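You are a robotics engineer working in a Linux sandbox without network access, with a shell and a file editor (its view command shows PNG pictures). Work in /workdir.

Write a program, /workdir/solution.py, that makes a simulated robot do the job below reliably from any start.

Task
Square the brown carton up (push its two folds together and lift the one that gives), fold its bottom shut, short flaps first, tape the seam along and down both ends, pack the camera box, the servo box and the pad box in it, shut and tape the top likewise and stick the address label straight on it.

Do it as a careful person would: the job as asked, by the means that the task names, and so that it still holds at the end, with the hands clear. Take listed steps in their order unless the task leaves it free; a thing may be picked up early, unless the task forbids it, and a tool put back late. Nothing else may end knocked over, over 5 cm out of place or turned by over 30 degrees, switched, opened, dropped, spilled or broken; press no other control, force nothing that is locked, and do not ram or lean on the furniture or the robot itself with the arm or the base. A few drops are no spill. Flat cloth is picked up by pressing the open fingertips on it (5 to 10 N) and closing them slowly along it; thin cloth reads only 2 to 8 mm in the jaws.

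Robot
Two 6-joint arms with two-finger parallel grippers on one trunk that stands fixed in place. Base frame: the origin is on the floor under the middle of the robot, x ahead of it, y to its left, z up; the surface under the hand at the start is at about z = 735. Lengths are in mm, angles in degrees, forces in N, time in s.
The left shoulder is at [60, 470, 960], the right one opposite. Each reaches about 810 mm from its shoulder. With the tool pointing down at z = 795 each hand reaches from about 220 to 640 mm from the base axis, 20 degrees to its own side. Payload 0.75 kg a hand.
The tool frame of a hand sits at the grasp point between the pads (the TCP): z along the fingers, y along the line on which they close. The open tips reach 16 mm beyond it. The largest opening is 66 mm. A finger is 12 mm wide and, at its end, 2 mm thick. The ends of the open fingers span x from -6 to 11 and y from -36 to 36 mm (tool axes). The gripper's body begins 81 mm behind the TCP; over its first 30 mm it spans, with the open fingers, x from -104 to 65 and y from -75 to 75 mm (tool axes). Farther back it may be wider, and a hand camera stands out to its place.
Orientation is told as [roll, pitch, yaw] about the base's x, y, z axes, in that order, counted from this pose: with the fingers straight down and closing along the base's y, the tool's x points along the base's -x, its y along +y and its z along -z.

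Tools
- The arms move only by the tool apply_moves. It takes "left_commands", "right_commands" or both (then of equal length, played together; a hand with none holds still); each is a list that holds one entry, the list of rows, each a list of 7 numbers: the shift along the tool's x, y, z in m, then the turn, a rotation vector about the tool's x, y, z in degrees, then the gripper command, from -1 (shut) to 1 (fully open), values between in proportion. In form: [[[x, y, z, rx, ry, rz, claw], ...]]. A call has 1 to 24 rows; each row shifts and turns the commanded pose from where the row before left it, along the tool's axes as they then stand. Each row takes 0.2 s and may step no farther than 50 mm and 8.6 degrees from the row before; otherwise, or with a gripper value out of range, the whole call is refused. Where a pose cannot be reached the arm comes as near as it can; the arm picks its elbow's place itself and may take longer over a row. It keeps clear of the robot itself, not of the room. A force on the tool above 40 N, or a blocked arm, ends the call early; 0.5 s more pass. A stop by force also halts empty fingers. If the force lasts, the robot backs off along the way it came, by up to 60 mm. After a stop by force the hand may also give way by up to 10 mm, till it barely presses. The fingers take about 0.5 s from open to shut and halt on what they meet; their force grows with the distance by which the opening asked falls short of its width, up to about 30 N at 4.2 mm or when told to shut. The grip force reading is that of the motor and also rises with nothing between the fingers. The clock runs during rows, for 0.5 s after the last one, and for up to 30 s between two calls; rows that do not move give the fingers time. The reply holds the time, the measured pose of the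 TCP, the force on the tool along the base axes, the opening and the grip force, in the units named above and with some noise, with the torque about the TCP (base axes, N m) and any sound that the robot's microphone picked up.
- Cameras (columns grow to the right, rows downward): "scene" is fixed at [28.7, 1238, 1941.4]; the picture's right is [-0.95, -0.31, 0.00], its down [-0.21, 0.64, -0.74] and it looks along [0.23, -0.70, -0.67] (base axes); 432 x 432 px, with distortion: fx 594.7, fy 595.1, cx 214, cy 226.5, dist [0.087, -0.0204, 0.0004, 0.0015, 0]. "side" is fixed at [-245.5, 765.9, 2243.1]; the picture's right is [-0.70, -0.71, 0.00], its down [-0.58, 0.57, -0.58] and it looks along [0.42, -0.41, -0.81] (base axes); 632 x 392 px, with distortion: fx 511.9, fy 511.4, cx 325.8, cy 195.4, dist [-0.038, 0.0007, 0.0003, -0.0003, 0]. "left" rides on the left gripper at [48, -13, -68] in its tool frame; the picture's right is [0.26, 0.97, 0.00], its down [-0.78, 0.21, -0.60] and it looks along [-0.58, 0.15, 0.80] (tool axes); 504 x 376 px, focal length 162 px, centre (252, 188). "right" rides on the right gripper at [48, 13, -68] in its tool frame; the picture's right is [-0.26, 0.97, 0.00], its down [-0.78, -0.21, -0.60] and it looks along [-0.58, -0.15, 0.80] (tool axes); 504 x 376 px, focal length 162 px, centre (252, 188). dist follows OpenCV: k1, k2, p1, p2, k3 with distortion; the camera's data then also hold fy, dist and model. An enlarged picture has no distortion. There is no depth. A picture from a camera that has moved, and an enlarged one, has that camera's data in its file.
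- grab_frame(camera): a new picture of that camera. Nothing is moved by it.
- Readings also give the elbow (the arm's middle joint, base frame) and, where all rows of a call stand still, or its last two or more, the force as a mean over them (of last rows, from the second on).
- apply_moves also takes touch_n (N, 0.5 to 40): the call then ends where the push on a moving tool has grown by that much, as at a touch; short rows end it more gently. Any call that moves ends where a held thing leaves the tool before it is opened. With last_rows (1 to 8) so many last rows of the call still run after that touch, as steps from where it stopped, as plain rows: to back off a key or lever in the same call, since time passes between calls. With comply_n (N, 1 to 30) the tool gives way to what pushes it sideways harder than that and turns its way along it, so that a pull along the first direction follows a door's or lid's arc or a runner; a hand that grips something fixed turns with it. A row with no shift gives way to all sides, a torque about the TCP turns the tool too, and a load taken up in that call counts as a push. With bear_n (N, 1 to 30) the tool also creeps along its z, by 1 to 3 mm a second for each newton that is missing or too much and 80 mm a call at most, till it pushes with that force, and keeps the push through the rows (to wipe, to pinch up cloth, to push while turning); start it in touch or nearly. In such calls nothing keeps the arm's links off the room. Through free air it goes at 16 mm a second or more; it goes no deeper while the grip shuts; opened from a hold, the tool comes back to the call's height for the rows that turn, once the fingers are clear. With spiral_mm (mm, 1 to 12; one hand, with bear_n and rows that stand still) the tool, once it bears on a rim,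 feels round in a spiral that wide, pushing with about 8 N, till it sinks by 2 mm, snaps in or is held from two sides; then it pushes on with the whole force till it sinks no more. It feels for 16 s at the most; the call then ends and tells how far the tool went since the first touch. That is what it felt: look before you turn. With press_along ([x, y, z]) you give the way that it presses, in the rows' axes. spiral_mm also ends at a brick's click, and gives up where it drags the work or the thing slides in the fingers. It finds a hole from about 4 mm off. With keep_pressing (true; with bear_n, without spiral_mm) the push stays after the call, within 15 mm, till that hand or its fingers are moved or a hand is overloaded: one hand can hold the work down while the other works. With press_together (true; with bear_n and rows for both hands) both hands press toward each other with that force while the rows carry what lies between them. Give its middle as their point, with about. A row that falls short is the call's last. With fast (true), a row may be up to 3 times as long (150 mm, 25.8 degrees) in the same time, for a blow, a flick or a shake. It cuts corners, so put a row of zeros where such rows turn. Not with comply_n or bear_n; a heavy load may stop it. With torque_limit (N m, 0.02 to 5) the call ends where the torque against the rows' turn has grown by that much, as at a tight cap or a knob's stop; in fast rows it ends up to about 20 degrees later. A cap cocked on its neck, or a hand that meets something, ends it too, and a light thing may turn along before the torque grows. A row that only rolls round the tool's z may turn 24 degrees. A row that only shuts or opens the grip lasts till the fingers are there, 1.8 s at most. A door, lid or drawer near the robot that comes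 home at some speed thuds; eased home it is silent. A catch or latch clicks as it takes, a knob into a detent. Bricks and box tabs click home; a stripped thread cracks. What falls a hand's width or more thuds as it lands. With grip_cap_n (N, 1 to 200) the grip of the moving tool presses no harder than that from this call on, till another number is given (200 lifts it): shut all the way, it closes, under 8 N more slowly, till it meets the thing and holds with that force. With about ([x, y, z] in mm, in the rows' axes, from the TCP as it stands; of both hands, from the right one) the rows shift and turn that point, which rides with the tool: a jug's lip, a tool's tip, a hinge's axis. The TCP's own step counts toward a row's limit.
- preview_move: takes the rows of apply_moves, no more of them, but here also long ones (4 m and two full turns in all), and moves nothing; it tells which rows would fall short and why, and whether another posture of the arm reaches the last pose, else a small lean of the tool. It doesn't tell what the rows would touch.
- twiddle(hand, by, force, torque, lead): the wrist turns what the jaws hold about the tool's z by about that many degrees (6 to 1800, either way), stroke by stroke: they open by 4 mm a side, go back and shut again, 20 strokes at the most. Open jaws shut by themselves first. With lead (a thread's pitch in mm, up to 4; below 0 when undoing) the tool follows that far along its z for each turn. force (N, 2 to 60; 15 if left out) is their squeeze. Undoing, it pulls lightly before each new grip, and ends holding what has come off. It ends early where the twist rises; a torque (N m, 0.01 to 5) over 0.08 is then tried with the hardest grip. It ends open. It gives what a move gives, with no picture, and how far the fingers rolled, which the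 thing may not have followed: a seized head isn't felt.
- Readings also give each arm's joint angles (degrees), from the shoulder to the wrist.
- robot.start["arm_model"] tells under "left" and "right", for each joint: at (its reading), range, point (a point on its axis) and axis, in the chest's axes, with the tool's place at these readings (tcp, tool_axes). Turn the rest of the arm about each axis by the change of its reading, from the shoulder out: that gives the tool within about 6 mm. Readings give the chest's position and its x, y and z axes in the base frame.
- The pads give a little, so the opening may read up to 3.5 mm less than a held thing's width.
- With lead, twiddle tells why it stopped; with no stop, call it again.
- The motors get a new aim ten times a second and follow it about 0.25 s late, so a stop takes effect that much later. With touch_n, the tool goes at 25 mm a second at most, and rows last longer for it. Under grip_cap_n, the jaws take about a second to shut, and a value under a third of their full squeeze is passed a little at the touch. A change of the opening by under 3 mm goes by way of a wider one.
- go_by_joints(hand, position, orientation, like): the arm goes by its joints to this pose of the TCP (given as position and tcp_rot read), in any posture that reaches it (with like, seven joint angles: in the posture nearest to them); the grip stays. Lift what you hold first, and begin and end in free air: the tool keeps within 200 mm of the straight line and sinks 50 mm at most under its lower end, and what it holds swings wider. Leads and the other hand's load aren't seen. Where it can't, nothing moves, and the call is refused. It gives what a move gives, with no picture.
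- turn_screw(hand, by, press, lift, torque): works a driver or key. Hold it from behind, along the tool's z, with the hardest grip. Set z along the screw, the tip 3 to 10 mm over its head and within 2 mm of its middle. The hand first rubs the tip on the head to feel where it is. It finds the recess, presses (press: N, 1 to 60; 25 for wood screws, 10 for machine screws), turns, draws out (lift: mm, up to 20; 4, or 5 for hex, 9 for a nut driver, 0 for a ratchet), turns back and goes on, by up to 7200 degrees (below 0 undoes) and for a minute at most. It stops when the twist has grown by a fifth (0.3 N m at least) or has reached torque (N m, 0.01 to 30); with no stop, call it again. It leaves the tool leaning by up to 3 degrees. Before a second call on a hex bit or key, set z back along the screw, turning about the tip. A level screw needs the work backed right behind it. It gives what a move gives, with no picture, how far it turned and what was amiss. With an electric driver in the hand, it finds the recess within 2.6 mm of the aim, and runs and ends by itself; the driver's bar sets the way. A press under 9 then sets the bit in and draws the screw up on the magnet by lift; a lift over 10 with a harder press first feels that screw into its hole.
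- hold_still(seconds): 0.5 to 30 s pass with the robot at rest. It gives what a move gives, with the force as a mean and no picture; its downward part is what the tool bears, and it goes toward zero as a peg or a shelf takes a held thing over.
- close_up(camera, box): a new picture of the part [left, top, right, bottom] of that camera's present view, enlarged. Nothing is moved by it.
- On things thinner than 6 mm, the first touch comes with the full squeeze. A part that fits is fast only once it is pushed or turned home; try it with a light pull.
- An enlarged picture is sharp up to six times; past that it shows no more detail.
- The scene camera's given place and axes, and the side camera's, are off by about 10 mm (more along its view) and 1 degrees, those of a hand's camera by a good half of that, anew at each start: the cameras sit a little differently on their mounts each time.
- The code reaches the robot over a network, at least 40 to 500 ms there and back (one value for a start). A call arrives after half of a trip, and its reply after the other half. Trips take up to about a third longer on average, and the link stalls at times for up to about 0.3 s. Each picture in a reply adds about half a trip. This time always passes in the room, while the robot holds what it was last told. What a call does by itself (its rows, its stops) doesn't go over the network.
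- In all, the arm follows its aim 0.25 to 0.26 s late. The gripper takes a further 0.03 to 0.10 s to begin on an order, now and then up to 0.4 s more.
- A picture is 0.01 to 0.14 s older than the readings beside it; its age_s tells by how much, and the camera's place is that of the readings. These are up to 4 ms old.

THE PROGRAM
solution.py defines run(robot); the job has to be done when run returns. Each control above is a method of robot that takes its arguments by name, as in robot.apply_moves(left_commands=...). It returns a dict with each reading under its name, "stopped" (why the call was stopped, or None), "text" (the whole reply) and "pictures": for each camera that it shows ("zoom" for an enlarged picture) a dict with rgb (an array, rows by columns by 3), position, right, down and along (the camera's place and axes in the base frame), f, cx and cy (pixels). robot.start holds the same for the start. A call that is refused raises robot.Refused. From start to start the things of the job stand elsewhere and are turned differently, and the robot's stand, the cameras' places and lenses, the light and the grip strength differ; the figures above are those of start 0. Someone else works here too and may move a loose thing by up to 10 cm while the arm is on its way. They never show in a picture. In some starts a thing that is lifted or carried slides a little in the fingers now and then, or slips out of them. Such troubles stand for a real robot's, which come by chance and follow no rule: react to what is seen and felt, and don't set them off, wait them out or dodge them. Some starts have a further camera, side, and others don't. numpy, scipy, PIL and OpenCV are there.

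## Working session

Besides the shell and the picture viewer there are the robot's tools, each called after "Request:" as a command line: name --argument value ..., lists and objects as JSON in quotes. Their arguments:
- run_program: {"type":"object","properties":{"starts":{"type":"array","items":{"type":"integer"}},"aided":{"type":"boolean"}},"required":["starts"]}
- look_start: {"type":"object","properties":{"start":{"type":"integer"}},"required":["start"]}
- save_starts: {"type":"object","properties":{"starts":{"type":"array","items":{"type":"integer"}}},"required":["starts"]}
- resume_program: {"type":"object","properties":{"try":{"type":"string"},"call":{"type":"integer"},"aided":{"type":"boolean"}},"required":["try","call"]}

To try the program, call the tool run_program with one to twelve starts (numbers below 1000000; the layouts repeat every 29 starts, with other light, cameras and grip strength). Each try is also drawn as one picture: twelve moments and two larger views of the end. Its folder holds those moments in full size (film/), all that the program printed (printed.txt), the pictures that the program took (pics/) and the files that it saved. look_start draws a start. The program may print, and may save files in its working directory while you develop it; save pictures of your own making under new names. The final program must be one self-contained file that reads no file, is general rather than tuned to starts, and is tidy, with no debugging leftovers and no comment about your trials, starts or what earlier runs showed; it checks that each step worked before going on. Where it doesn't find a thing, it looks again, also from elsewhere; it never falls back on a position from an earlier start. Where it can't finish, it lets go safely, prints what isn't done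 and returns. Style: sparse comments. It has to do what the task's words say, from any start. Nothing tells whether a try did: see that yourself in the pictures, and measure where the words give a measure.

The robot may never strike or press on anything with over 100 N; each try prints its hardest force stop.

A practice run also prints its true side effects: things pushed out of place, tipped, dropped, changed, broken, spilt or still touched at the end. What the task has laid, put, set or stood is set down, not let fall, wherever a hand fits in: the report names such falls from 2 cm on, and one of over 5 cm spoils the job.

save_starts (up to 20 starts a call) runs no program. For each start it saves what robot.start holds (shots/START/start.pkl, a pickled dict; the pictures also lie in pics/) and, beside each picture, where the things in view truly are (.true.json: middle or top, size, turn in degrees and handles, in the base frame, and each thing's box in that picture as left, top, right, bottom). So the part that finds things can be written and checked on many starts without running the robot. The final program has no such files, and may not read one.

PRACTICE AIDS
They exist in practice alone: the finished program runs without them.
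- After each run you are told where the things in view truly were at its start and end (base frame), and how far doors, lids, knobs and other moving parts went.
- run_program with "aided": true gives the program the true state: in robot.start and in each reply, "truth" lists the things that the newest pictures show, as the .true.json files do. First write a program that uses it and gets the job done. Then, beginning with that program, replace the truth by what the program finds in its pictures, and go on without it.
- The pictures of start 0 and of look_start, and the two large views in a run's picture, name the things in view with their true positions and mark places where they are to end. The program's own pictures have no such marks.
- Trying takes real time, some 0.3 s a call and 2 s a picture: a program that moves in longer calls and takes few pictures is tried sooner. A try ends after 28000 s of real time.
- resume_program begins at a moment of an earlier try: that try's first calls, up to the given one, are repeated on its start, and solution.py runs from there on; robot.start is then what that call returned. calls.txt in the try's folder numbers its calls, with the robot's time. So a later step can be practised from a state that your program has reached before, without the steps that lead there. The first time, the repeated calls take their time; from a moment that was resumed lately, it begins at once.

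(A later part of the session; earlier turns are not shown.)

```bash
cd /workdir && sed -n 400,800p dev/src/f_job.py; cat dev/src/g_run.py; cat dev/hook.py
```

```text
            backing = [tucking(rim, OTHER[hand], *at, 22) for at in ((-30, 60), (-25, -8), (-6, -8))]
            self.go([tucking(rim, hand, -30, 55, 22), backing[0]], *backing[1:], speed=80)
            self.go(*[tucking(rim, hand, *at) for at in ((10, 50, 22), (32, 25), (33, 0))], speed=50)
            self.go([tucking(rim, hand, 15, 70, 22), backing[1]], [tucking(rim, hand, -30, 70, 22), backing[0]], speed=100)
        self.go(both(0, 70), both(33, 50), deep[0], speed=80)
        self.go(*deep[1:], speed=40)
        self.wait(8)
        self.go(both(30, -5), both(20, 95), speed=100)
        self.rest()
        self.locate((before[0], 86, before[2], 86), (before[0], 15, before[2], 86), (before[0], 86, before[2], 15), before)
        if min(self.flaps[1::2]) < 55:
            raise Trouble('a short flap still stands')

    def go_to_station(self, mm=10, degrees=4):
        """Slides and turns the carton by a long flap."""
        goal = self.station._replace(z=self.carton.z)
        for _ in range(3):
            rim, flap = self.carton, self.flaps[2]
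            if flap > 25 or rim.near(goal, mm, degrees) and rim.x > min(goal.x - 6, self.bench.edge + 62):
                return
            way = [pinching(rim.toward(goal, t), flap, 2, 0) for t in np.linspace(0, 1, 8)]
            self.come_to_carton([pinching(rim, flap, 70, 44), *way])
            self.go(pinching(rim, flap, 0, 44), speed=80)
            self.jaws(LEFT, 0)
            self.go(*way, speed=80)
            self.jaws(LEFT, 40)
            self.go(pinching(goal, flap, 70, 40))
            self.carton = goal
            self.rest(LEFT)
            self.locate()
        if not self.carton.near(goal, 25, 8):
            raise Trouble('the carton cannot be moved into place')

    def fold_long_flaps(self):
        self.go_to_station(20, 7)
        rim, before = self.carton, self.flaps
        start = min(*before[::2], 0) - 25
        above = [pose.moved(60 * EZ) for pose in folding(rim, start, 92)]
        self.come_to_carton(*zip(above, folding(rim, start, 65), folding(rim, 94)))
        self.go(folding(rim, start, 90), folding(rim, start + 5, 65), speed=80)
        self.go(*[folding(rim, angle) for angle in np.linspace(start + 15, 94, 12)], speed=60)
        self.wait(5)
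        self.go(folding(rim, 60), folding(rim, 0, 80), speed=100)
        self.rest()
        self.locate(SPRUNG, (0, 86, 0, 86), before)
        if min(self.flaps[::2]) < 30:
            raise Trouble('a long flap does not stay folded')

    def flip(self):
        rim = self.carton
        middle = rim._replace(z=rim.z - 56.5)
        high, down = self.station._replace(yaw=rim.yaw, z=TABLE + 185), self.station._replace(yaw=rim.yaw, z=TABLE + 56)

        def pinch(frame, roll, tilt, up=0):
            return flipping(frame._replace(z=frame.z + up), roll, tilt, -1, 10)

        above = flipping(middle._replace(z=middle.z + 60), 0, 30, 45)
        carry = [pinch(middle, 0, 36, 20), *[pinch(high, roll, 12 * cos(roll)) for roll in range(0, 181, 15)]]
        carry += [pinch(down, 180, -30, 24)]
        self.come_to_carton(*zip(above, pinch(middle, 0, 38), *carry))
        self.go(flipping(middle, 0, 38, 18), flipping(middle, 0, 38, 6))
        self.go(flipping(middle, 0, 38, 0), pinch(middle, 0, 38), speed=30)
        self.go(*carry, speed=100)
        self.carton, self.flaps = down._replace(z=RIM_UPRIGHT), OPEN
        self.go(pinch(down, 180, -32), speed=30)
        self.go(flipping(down._replace(z=down.z + 2), 180, -32, 3), flipping(down._replace(z=down.z + 9), 180, -32, 25), speed=40)
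        self.go(flipping(down._replace(z=down.z + 110), 180, -15, 60))
        self.rest()

    def is_bottom_up(self):
        """The outline is the same either way up, but only the bottom has tape across it."""
        top = self.locate()._replace(z=RIM_BOTTOM_UP)
        taped = np.median(self.tape_contrasts(top)[:3]) > .04
        if taped != (self.carton.z == RIM_BOTTOM_UP):
            self.carton = top if taped else top._replace(z=RIM_UPRIGHT)
            self.locate(SHUT if taped else OPEN)
        return taped

    def turn_over(self):
        if self.is_bottom_up():
            self.flip()
            if self.is_bottom_up():
                raise Trouble('the carton has not turned over')

    # Taping

    def grip_gun(self):
        gun = self.come_near('tape gun', lambda gun: [gripping(gun, 90), gripping(gun), gripping(gun, 180)])
        self.go(gripping(gun, 30), speed=100)
        self.trim(RIGHT)
        self.go(gripping(gun), speed=60)
        if not 17 < self.jaws(RIGHT, 0) < 26:
            self.jaws(RIGHT, 40)
            raise Trouble('the handle is not between the fingers')
        self.held[RIGHT] = 'tape gun', GUN_GRIPPED
        self.arms[RIGHT].weight = GUN_WEIGHT

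    def gun_grip(self):
        grip = self.in_hand(RIGHT, GUN_RED, HELD_GUN_LOOK)
        self.arms[RIGHT].contact = grip.p + grip.R @ GUN_ROLLER
        return grip

    def lower_gun(self):
        """Sets the gun down; if it sags, the table turns it back in the fingers."""
        rest, grip = self.gun_rest, self.held[RIGHT][1]
        down = laying_down(rest, grip, 0)
        self.go(laying_down(rest, grip, 1, 30), laying_down(rest, grip, 1, 10))
        self.go(*[laying_down(rest, grip, share) for share in (1, .75, .5, .25)], down.moved(-3 * EZ), speed=40)
        self.forget_load(RIGHT)
        self.go(down.moved(-EZ), speed=25)
        self.jaws(RIGHT, 40)
        self.note('tape gun', rest)
        self.go(down.moved(130 * EZ))

    def right_gun(self):
        """Points the hand more and more upward, till the gun's own weight has turned it back in the fingers."""
        ready = self.arms[RIGHT].q
        for tilt in range(24, 81, 8):
            if sag(self.gun_grip()) < 8:
                break
            self.swing(RIGHT, np.r_[WRIST_OVER[:3], 0, -10 - tilt, 0])
            self.wait(1.5)
        self.swing(RIGHT, ready)

    def take_gun(self):
        """Stands the gun up beyond the carton; if it stays askew in the fingers, it is laid down and gripped anew."""
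        stations = (170, 70, 0), FAR_END, (125, 12, 0), (0, 12, 12), (-125, 12, 58), NEAR_END
        _, ready = easiest_posture([rolling(self.carton, GUN_GRIPPED, *at) for at in stations])
        for _ in range(3):
            self.grip_gun()
            self.go(self.arms[RIGHT].goal.moved(180 * EZ))
            self.swing(RIGHT, WRIST_OVER, ready)
            if sag(self.gun_grip()) > 8:
                self.right_gun()
            if abs(sag(self.gun_grip())) < 13:
                return
            self.put_gun()
        raise Trouble('the gun does not stay firm in the fingers')

    def put_gun(self):
        rim, hand = self.carton, self.arms[RIGHT].goal
        if hand.R[2, 2] > -.8:
            along = (hand.p + hand.R @ (GUN_GRIPPED.p + GUN_GRIPPED.R @ GUN_ROLLER) - rim.at()) @ rim.e
            self.go(*[rolling(rim, GUN_GRIPPED, at, 70, 0) for at in (np.clip(1.3 * along, -180, 170), 170)], speed=120)
            self.swing(RIGHT, WRIST_OVER, postures(gripping(self.gun_rest, 180))[0])
        self.gun_grip()
        self.lower_gun()

    def roll(self, *stations, push=ZERO, twist=0, deeper=ZERO, speed=25):
        """Moves the roller through (along, up, lean) stations, and tells whether tape was heard to run."""
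        poses, rips = [rolling(self.carton, self.held[RIGHT][1], *at, push, twist) for at in stations], self.heard.count('rip')
        self.go(*[pose._replace(p=pose.p + deeper) for pose in poses], speed=speed)
        return self.heard.count('rip') > rips

    def lay_on_wall(self, along, heights, lean, force, twist):
        """Rolls over an end wall, bearing on it more each time, till the tape takes."""
        stations, inward = [(along, up, lean) for up in np.linspace(*heights, 7)], -np.sign(along) * self.carton.e
        for extra in 0, 3.5, 7:
            self.roll(stations[0], deeper=-min(extra, 3) * inward)
            if self.roll(*stations, push=force * inward, twist=twist, deeper=extra * inward):
                return
        raise Trouble('the tape does not take')

    def lay_on_seam(self, *stations, speed=40):
        ran = self.roll(*[(along, 10, lean) for along, lean in stations], push=-8 * EZ, speed=speed)
        if not ran or 'snap' in self.heard:
            raise Trouble('the tape does not run unbroken along the seam')

    def tape_far_end(self):
        _, low, lean = FAR_END
        self.roll((160, 40, -5), FAR_END, speed=150)
        self.gun_grip()
        self.roll((135, low, lean), speed=50)
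        self.lay_on_wall(125, (low, -7), lean, 5.5, -5)
        self.heard.clear()
        self.roll((127, -7, lean))
        self.roll((127, 18, -20), (105, 18, 0), speed=40)

    def tape_seam(self):
        rim = self.carton
        self.gun_grip()
        self.roll((105, 12, 0))
        self.lay_on_seam((105, 0), (85, 4), (65, 8), speed=25)
        self.go(holding(rim, 0), holding(rim, 40).moved(-15 * rim.e), speed=60)
        self.go(steadying(rim, 60).moved(70 * rim.w - 40 * rim.e))
        for stretch in ((65, 8), (20, 11)), ((20, 11), (-30, 14)), ((-30, 14), (-70, 19)):
            self.lay_on_seam(*stretch)
        self.go(steadying(rim, 30), steadying(rim, 0), steadying(rim, -2, 15), speed=80)
        self.lay_on_seam((-70, 19), (-105, 25))

    def tape_near_end(self):
        """Rolls the tape down the near wall and draws it over the blade."""
        along, low, lean = NEAR_END
        self.roll((-108, 14, 30), (-130, 14, 50), (-130, -16, lean), speed=40)
        self.gun_grip()
        self.lay_on_wall(along, (-16, low), lean, 5, 7)
        self.roll((-132, low, lean), speed=40)
        for station in CUTTING:
            self.roll(station, speed=60)
            if 'snap' in self.heard[-1:]:
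                return
        raise Trouble('the tape is not cut')

    def tape_contrasts(self, rim):
        """How far the tape's hue stands out from the card, thrice along the seam and at both ends."""
        patches = [(rim.at(along, 0, CARD), EZ) for along in (-75, 0, 75)]
        patches += [(rim.at(end * (END + CARD / 2), 0, -25), end * rim.e) for end in (-1, 1)]
        return [max(strip_contrast(view, *patch, rim.w) for view in self.carton_views) for patch in patches]

    def is_taped(self):
        self.approach(inspecting(self.carton))
        rim = self.locate(SHUT, SPRUNG)
        return min(self.flaps[::2]) > 78 and min(self.tape_contrasts(rim)) > .02

    def tape(self, last):
        rim = self.locate(self.flaps, SPRUNG, SHUT)
        if min(self.flaps[::2]) > 70 and self.is_taped():
            return
        if rim.x < self.bench.edge + 45:
            raise Trouble('the carton is too near the edge to be pressed on')
        self.take_gun()
        self.approach(holding(rim, 90), holding(rim, 0))
        self.go(holding(rim, 10), speed=60)
        self.go(holding(rim, -1, 19), speed=30)
        self.tape_far_end()
        self.tape_seam()
        self.tape_near_end()
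        self.go(steadying(rim, 0), steadying(rim, 60).moved(60 * rim.w))
        self.rest(LEFT)
        if last:
            self.bench.bulk['carton'] = standing_carton(vec(*rim[:3], 90, *SHUT), rim.z)
            self.gun_rest = plan_return(self.bench, self.gun_home)
        self.put_gun()
        if not self.is_taped():
            raise Trouble('the tape does not run along the seam and down both ends')

    # Packing

    def spread_long_flaps(self):
        rim = self.carton
        self.come_to_carton(*zip(spreading(rim, 8, 130), spreading(rim, 10), spreading(rim, -90)))
        self.go(spreading(rim, 9, 90), spreading(rim, 10), speed=100)
        self.go(*[spreading(rim, angle) for angle in range(-10, -91, -10)], speed=60)
        self.wait(5)
        self.go(spreading(rim, -55), spreading(rim, -28, 60), spreading(rim, 0, 110), speed=100)
        self.rest()
        self.locate(SPREAD, OPEN)
        if max(self.flaps[::2]) > -25:
            raise Trouble('a long flap does not stay open')

    def plan_pick(self, name, place):
        """The grip and the hand's poses, from above the box to its seat."""
        width, plans = BOXES[name][1], []
        for grip, yaw in product(box_grips(name), (0, 180)):
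            R, jaw = turn(yaw * EZ) @ place.R, min(66, width + 18)
            above, down, lifted = (within_reach(grip.pose(LEFT, R, place.at(up=up), jaw), limit=596) for up in (65, 0, 190))
            path = [above, down, lifted, *packing(self.carton, name, grip, width)]
            room = self.bench.gap(hand_points(down), name).min()
            present = norm(turn_between(self.arms[LEFT].goal.R, above.R)) < 15
            plans.append((min(easiest_posture(path)[0], 20) - lack(room, 8) + 15 * present, grip, path))
        return max(plans, key=lambda plan: plan[0])[1:]

    def put_box_back(self):
        name, grip = self.held[LEFT]
        place, now = self.places[name], self.arms[LEFT].goal
        over, down = (within_reach(grip.pose(LEFT, place.R, place.at(up=up)), limit=596) for up in (190, 0))
        self.go(within_reach(now.moved((over.p - now.p) * EZ)), over, down.moved(20 * EZ))
        self.go(down, speed=30)
        self.forget_load(LEFT)
        self.note(name, place)
        self.jaws(LEFT, 66)
        self.go(down.moved(80 * EZ))

    def grip_box(self, name):
        """Grips a box, which may have fallen on its edge; returns the hand's pose above and the box's shape."""
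        self.find(name)
        self.slide_box(name)
        place = self.come_near(name, lambda place: self.plan_pick(name, place)[1])
        grip, (_, down, lifted, *_) = self.plan_pick(name, place)
        self.go(down.moved(25 * EZ), speed=100)
        self.trim(LEFT)
        self.go(down, speed=50)
        misses = np.abs(vec(*BOXES[name][1:]) - 1.5 - self.jaws(LEFT, 0))
        if misses.min() > 5:
            self.jaws(LEFT, down.jaw)
            raise Trouble(f'the {name} is not between the fingers')
        self.held[LEFT], self.places[name] = (name, grip), place._replace(yaw=heading((down.R @ grip.R)[:, 0]))
        del self.bench.bulk[name]
        return lifted.opened(0), KINDS[name].shapes[misses.argmin()]

    def is_packed(self, name):
        """Looks down into the carton for the box's colour."""
        rim = self.carton
        floor = vec(*[rim.at(*at, FLOOR + 32 - rim.z) for at in product(range(-100, 101, 5), range(-65, 66, 5))])
        share = KINDS[name].look.colour(self.view(LEFT).colours(floor)).mean()
        self.rest(LEFT)
        return share > .012

    def pack(self, name):
        rim, look = self.locate(), KINDS[name].look
        if name not in self.bench.bulk:
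            self.approach(peering(rim))
            if self.is_packed(name):
                return
        lifted, parts = self.grip_box(name)
        width = 2 * parts[0][0].half[1]
        way = packing(rim, name, self.held[LEFT][1], width)
        self.go(lifted, *way[:2])
        self.go(way[2], speed=80)
        way = packing(rim, name, self.in_hand(LEFT, parts, look._replace(outside=neither(look.inside, black))), width)
        self.go(way[3], speed=60)
        self.trim(LEFT)
        self.go(way[4], speed=40)
        self.jaws(LEFT, width + 5)
        self.forget_load(LEFT)
        self.go(*way[3:1:-1], way[1].opened(66), speed=100)
        if not self.is_packed(name):
            raise Trouble(f'the {name} is not in the carton')

    # The label

    def take_label(self):
        """Peels the label off its feeder by its free edge."""
        def way(label, roll):
            return peeling(label, roll) + [label_pinch(label_seat(self.carton), roll, *at) for at in LAYING]

        label = self.find('label')
        roll = easiest((0, 180), lambda roll: [[pose] for pose in way(label, roll)])
        label = self.come_near('label', lambda label: way(label, roll))
        _, before, pinch, *away = peeling(label, roll)
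        self.go(before)
        self.trim(RIGHT)
        self.go(pinch, speed=40)
        self.jaws(RIGHT, 0)
        self.go(*away[:2], speed=40)
        self.held[RIGHT] = 'label', roll
        self.go(away[2], label_pinch(label_seat(self.carton), roll, *LAYING[0]))
        if self.spot('label', self.look(label.at(), 150, [RIGHT]), label):
            self.forget_load(RIGHT)
            raise Trouble('the label has stayed on its feeder')

    def lay_label(self):
        """Lays the label down, the far edge first, and pins it while the fingers come away from its glue."""
        rim, pin = self.carton, (LABEL_SEAT[0] + 34, LABEL_SEAT[1] + 8)
        way = [label_pinch(label_seat(rim), self.held[RIGHT][1], *at) for at in LAYING]
        self.forget_load(RIGHT)
        self.go(way[1])
        self.go(*way[2:6], speed=30)
        self.approach(dabbing(rim, pin[0] + 20, 40, 60), dabbing(rim, *pin, 0))
        self.go(dabbing(rim, *pin, 14), speed=100)
        self.go(dabbing(rim, *pin, 2), dabbing(rim, *pin, -1, 13), speed=40)
        self.go(*way[6:-1], speed=30)
        self.go(way[-1], speed=80)
        self.go(dabbing(rim, *pin, 14), dabbing(rim, pin[0] + 20, 40, 60), speed=80)
        self.rest()

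    def label_on(self, rim):
        """The label's place along and across the carton's top and its skew; None if it is not there."""
        top, views = rim._replace(z=rim.z + CARD), self.look(rim.at(), 170)
        fits = [fit(views, lambda x: put(LABEL, top.shifted(*x)), LABEL_LOOK, (along, LABEL_SEAT[1], 0), (15, 10, 8),
                    (24, 12, 6, 3)) for along in LABEL_SEAT[0] + vec(0, -30, 30)]
        x, support = max(fits, key=lambda f: f[1].sum())
        return x if support.max() > .45 else None

    def stick_label(self):
        rim = self.locate(SHUT)
        if self.label_on(rim) is None:
            self.take_label()
            self.lay_label()
            rim = self.locate(SHUT)
        place = self.label_on(rim)
        if place is not None:
            spots = [place[:2] + (along, across) for along in (42, 21, 0, -21, -42) for across in (0, 27, -27)]
            self.approach(dabbing(rim, *spots[0], 70), *[dabbing(rim, *spot, 0) for spot in spots[2::6]])
            self.dab(rim, *spots)
            self.go(self.arms[LEFT].goal.moved(15 * EZ), dabbing(rim, 30, 60, 80))
            self.rest(LEFT)
            place = self.label_on(self.locate(SHUT))
        if place is None or abs(place[2]) > 6:
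            raise Trouble('the label does not lie straight on the top')

    def dab(self, rim, *spots):
        """Presses each spot, and stays on the last."""
        legs = [pose for spot in spots for pose in (dabbing(rim, *spot, 12), dabbing(rim, *spot, 2), dabbing(rim, *spot, -1, 8),
                                                   dabbing(rim, *spot, -1, 8), dabbing(rim, *spot, 2), dabbing(rim, *spot, 12))]
        self.go(self.arms[LEFT].goal.moved(12 * EZ), *legs[:-2], speed=50)

    def steps(self):
        return [('survey the bench', self.survey), ('make room for the carton', self.nudge_gun), ('lay the carton ready', self.make_room),
                ('square the carton', self.square), ('stand it bottom up', self.stand_up),
                ('fold the short bottom flaps', self.fold_short_flaps), ('move it beside the gun', self.go_to_station),
                ('fold the long bottom flaps', self.fold_long_flaps), ('tape the bottom', self.tape, False),
                ('turn it upright', self.turn_over), ('line it up', self.go_to_station), ('open the top', self.spread_long_flaps),
                *[(f'pack the {name}', self.pack, name) for name in BOXES],
                ('fold the short top flaps', self.fold_short_flaps), ('fold the long top flaps', self.fold_long_flaps),
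                ('tape the top', self.tape, True), ('stick the label on', self.stick_label)]


def run(robot):
    job = Job(robot)
    steps = job.steps()
    for i, (_, *step) in enumerate(steps):
        try:
            job.attempt(*step)
        except Trouble as trouble:
            print(f'Stopped, as {trouble}. Not done: ' + '; '.join(name for name, *_ in steps[i:]) + '.')
            return
    print('The carton is packed, taped and labelled.')


# ---- development wrapper ----
import pickle, traceback, time, json
from PIL import Image
np.set_printoptions(precision=1, suppress=True, linewidth=220)
def log(*a):
    with open('log.txt', 'a') as f: print(*a, file=f)
def short(v):
    if isinstance(v, Frame): return '(%.0f %.0f %.1f)' % v[:3]
    if isinstance(v, np.ndarray): return str(v)
    return str(v)
STATE = dict(n=0, pics=0, T={})
_call = Body.call
def call(self, control, **kw):
    t = time.time()
    try: r = _call(self, control, **kw)
    except Trouble as e: log('   REFUSED', control, str(e)[:200]); raise
    STATE['n'] += 1
    for th in r.get('truth') or []: STATE['T'][th['name'].replace('brown carton ', '')] = dict(th, n=STATE['n'])
    if control in ('apply_moves', 'go_by_joints'):
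        hands = [kw['hand']] if 'hand' in kw else [h for h in SIDE if h + '_commands' in kw]
        heard = re.findall(r'heard: (.*)', r['text']); s = ''
        for h in hands:
            p, g = self.pose(h), self.arms[h].goal
            s += ' %s %s e%s r%.1f F%s o%.1f' % (h[0], g.p.round().astype(int), p.p - g.p, norm(turn_between(p.R, g.R)), np.round(r[h + '_force']).astype(int), self.opening(h))
        log('  .', STATE['n'], '%.0fs' % r['time_s'], control[0], s, ('HEARD ' + ','.join(heard)) if heard else '', ('STOP ' + r['stopped'][:150]) if r['stopped'] else '', ('REACH ' + ' '.join(l for l in r['text'].split('\n') if 'reach' in l)[:160]) if 'reach' in r['text'] else '')
    return r
Body.call = call
def truth(name):
    T = STATE['T']; t = T.get({'carton': 'brown carton', 'tape gun': 'red tape gun', 'label': 'address label'}.get(name, name))
    if not t or STATE['n'] - t['n'] > 6: return ''
    out = 'TRUE %s %s tilt %s' % (t['centre'], t['yaw'], t['tilt'])
    if name == 'carton':
        if t['tilt'] > 60 and 'left wall' in T:
            yaw = t['yaw']; sg = -1 if yaw > 45 else 1; f = Frame(*t['centre'][:2], yaw - 180 * (sg < 0)); th = T['left wall']['now']
            out = 'TRUE (%.0f %.0f %.0f) z%.0f' % (*f.at(sg * 76.75 * cos(th), 76.75 * sin(th))[:2], f.yaw, t['centre'][2])
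        out += ' ' + ' '.join('%s%s=%.0f' % (k[0], k.split()[1][0].upper(), v['now']) for k, v in sorted(T.items()) if 'now' in v and 'punch' not in k and (abs(v['now']) > 2 and 'flap' in k or k == 'left wall') and STATE['n'] - v['n'] < 7)
    return out
_fit = fit
def fit(views, shape, look, guess, spread, *a):
    x, support = _fit(views, shape, look, guess, spread, *a)
    STATE.setdefault('fits', []).append((views, shape(x), look, support, x))
    if len(views) < 9: log('     fit', x, (support * 100).astype(int))
    else: log('     fit', x, (support * 100).astype(int), views[0].rig.values)
    return x, support
def picture(tag):
    fits = STATE.pop('fits', [])
    if not fits: return
    views, parts, look, support, x = max([f for f in fits if f[0] is fits[-1][0]], key=lambda f: f[3].sum())
    ims = []
    for v in views[:4]:
        k = 480 / v.size[0]; im = cv2.resize(np.clip(v.rgb, 0, 255).astype('u1'), None, fx=k, fy=k, interpolation=cv2.INTER_AREA)
        v.place(np.zeros(6)); i, uv, n, z = v.outline(parts); ok = v.match(parts, look, 3)[0]
        for j, p in zip(i, uv): cv2.circle(im, tuple((((p + .5) * k - .5) * 16).astype(int).tolist()), 16, (0, 255, 0) if j in ok else (255, 0, 255), -1, cv2.LINE_AA, 4)
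        ims.append(np.pad(im[:480], ((0, max(0, 480 - len(im))), (0, 0), (0, 0))))
    Image.fromarray(np.hstack(ims)).save('v%04d_%s.jpg' % (STATE['n'], tag.replace(' ', '_')), quality=85)
def traced(cls, method, show):
    f = getattr(cls, method)
    def g(self, *a, **k):
        try: out = f(self, *a, **k)
        except Trouble as e:
            log('   TROUBLE in', method, str(e)[:200]); picture(method + '_failed'); raise
        show(self, out, *a); return out
    setattr(cls, method, g)
traced(Workplace, 'find', lambda s, o, name, *a: (log('   find', name, short(o), truth(name)), picture(name)))
traced(Workplace, 'locate', lambda s, o, *a: (log('   locate', short(o), np.array(s.flaps), truth('carton')), picture('carton')))
traced(Workplace, 'locate_lying', lambda s, o, *a: (log('   lying', short(o), '%.1f' % s.shear, truth('carton')), picture('lying')))
traced(Workplace, 'in_hand', lambda s, o, *a: (log('   in_hand', s.held[a[0]][0], 'sag %.1f' % sag(o), o.p, 'force', s.reply[a[0] + '_gripper_force'], [f[3].round(2).tolist() for f in STATE.get('fits', [])][-6:]), picture('inhand')))
traced(Job, 'label_on', lambda s, o, *a: (log('   label_on', o, truth('label')), picture('label')))
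traced(Job, 'calibrate', lambda s, o: (log('   calibrated', short(s.places['carton']), truth('carton')), picture('cal')))
traced(Job, 'survey', lambda s, o: log('   plan', short(s.station), short(s.gun_rest), 'edge', s.bench.edge))
for _n in ('plan_flat', 'plan_box'):
    def _w(f, n):
        def g(*a):
            o = f(*a); log('   ' + n, a[1] if n == 'plan_box' else '', short(o)); return o
        return g
    globals()[_n] = _w(globals()[_n], _n)
_sc = strip_contrast
def strip_contrast(view, *a):
    o = _sc(view, *a); STATE.setdefault('sc', []).append(int(o * 1000)); return o
traced(Job, 'is_taped', lambda s, o: log('   is_taped', o, np.reshape(STATE.pop('sc', [0] * 5), (5, -1)).tolist()))
traced(Job, 'is_bottom_up', lambda s, o: log('   is_bottom_up', o, np.reshape(STATE.pop('sc', [0] * 5), (5, -1)).tolist()))
traced(Workplace, 'come_to_carton', lambda s, o, *a: (log('   come_to', short(s.carton), STATE['fits'][-1][4] if STATE.get('fits') else '', STATE['fits'][-1][3].round(2).tolist() if STATE.get('fits') else ''), picture('come')))
_ip = Job.is_packed
def is_packed(self, name):
    rim = self.carton; v = self.view(LEFT); floor = vec(*[rim.at(*at, FLOOR + 32 - rim.z) for at in product(range(-100, 101, 5), range(-65, 66, 5))])
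    log('   packed shares', name, {k: round(float(KINDS[k].look.colour(v.colours(floor)).mean()), 3) for k in BOXES}); Image.fromarray(v.rgb.astype('u1')).save('v%04d_packed.jpg' % STATE['n'])
    view, self.view = self.view, lambda hand: v
    try: return _ip(self, name)
    finally: del self.view
Job.is_packed = is_packed
import os
def slow(n, cams=(), point=None, radius=200):
    """split moves into n-row calls, with pictures"""
    send = Body.send
    def g(self, tracks):
        for i in range(0, max(map(len, tracks.values())), n):
            send(self, {h: t[i:i + n] for h, t in tracks.items()})
            ims = []
            for c in cams:
                if c in SIDE: ims.append(self.view(c).rgb)
            if any(c not in SIDE for c in cams): ims += [v.rgb for v in self.look(point if point is not None else self.pose(list(tracks)[-1]).p, radius, ()) if v.camera in cams]
            if ims:
                Image.fromarray(np.hstack([cv2.resize(np.clip(im, 0, 255).astype('u1'), (int(im.shape[1] * 376 / im.shape[0]), 376)) for im in ims])).save('s%04d.jpg' % STATE['n'], quality=85)
                log('      ', truth('carton'))
    Body.send = g
    return lambda: setattr(Body, 'send', send)
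def run(robot):
    job = Job(robot); first = 0
    if RESUME:
        ck = pickle.load(open(RESUME, 'rb')); first = ck.pop('_i'); STATE['n'] = ck.pop('_n')
        job.rig.slots, job.rig.spread, job.rig.values = ck.pop('_rig')
        job.fixed = []
        for d in ck.pop('_fixed'): v = View.__new__(View); vars(v).update(d, rig=job.rig); job.fixed.append(v)
        for h, d in ck.pop('_arms').items(): d['command'] = Pose(*d['command']); vars(job.arms[h]).update(d)
        b = ck.pop('_bench'); job.bench.field, job.bench.edge = b[:2]; job.bench.bulk = {}
        for k, parts in b[2].items():
            job.bench.bulk[k] = []
            for d, R, t in parts: s = Solid.__new__(Solid); vars(s).update(d); job.bench.bulk[k].append((s, R, t))
        un = lambda v: Frame(*v[1:]) if isinstance(v, tuple) and len(v) and isinstance(v[0], str) and v[0] == 'F' else {k: un(x) for k, x in v.items()} if isinstance(v, dict) else v
        vars(job).update(un(ck))
    steps = job.steps()
    for i, (name, step, *args) in list(enumerate(steps))[first:LAST + 1]:
        log('===== %d %s, call %d, %.0fs, cpu %.0f' % (i, name, STATE['n'], job.reply['time_s'], time.process_time()))
        def logged(*a):
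            try: return step(*a)
            except Trouble as e: log('   TROUBLE', str(e)[:200], [f'{f.name}:{f.lineno}' for f in traceback.extract_tb(e.__traceback__)][1:4]); picture('trouble'); raise
        try: job.attempt(logged, *args) if RETRY else logged(*args)
        except Trouble: log('===== FAILED', name); return
        except Exception: log('===== CRASH', traceback.format_exc()); return
        picture('end%d' % i)
        pk = lambda v: ('F', *map(float, v)) if isinstance(v, Frame) else {k: pk(x) for k, x in v.items()} if isinstance(v, dict) else v
        ck = pk({k: v for k, v in vars(job).items() if k not in ('robot', 'reply', 'rig', 'fixed', 'arms', 'bench', 'carton_views')})
        ck.update(_i=i + 1, _n=STATE['n'], _rig=(job.rig.slots, job.rig.spread, job.rig.values), _fixed=[{k: x for k, x in vars(v).items() if k != 'rig'} for v in job.fixed],
                  _arms={h: {k: tuple(x) if k == 'command' else x for k, x in vars(a).items() if k != 'rig'} for h, a in job.arms.items()},
                  _bench=(job.bench.field.astype('f4'), job.bench.edge, {k: [(vars(s), R, t) for s, R, t in p] for k, p in job.bench.bulk.items()}))
        pickle.dump(ck, open('ck_%02d.pkl' % (i + 1), 'wb'))
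    log('===== END call %d, %.0fs' % (STATE['n'], job.reply['time_s']))
```

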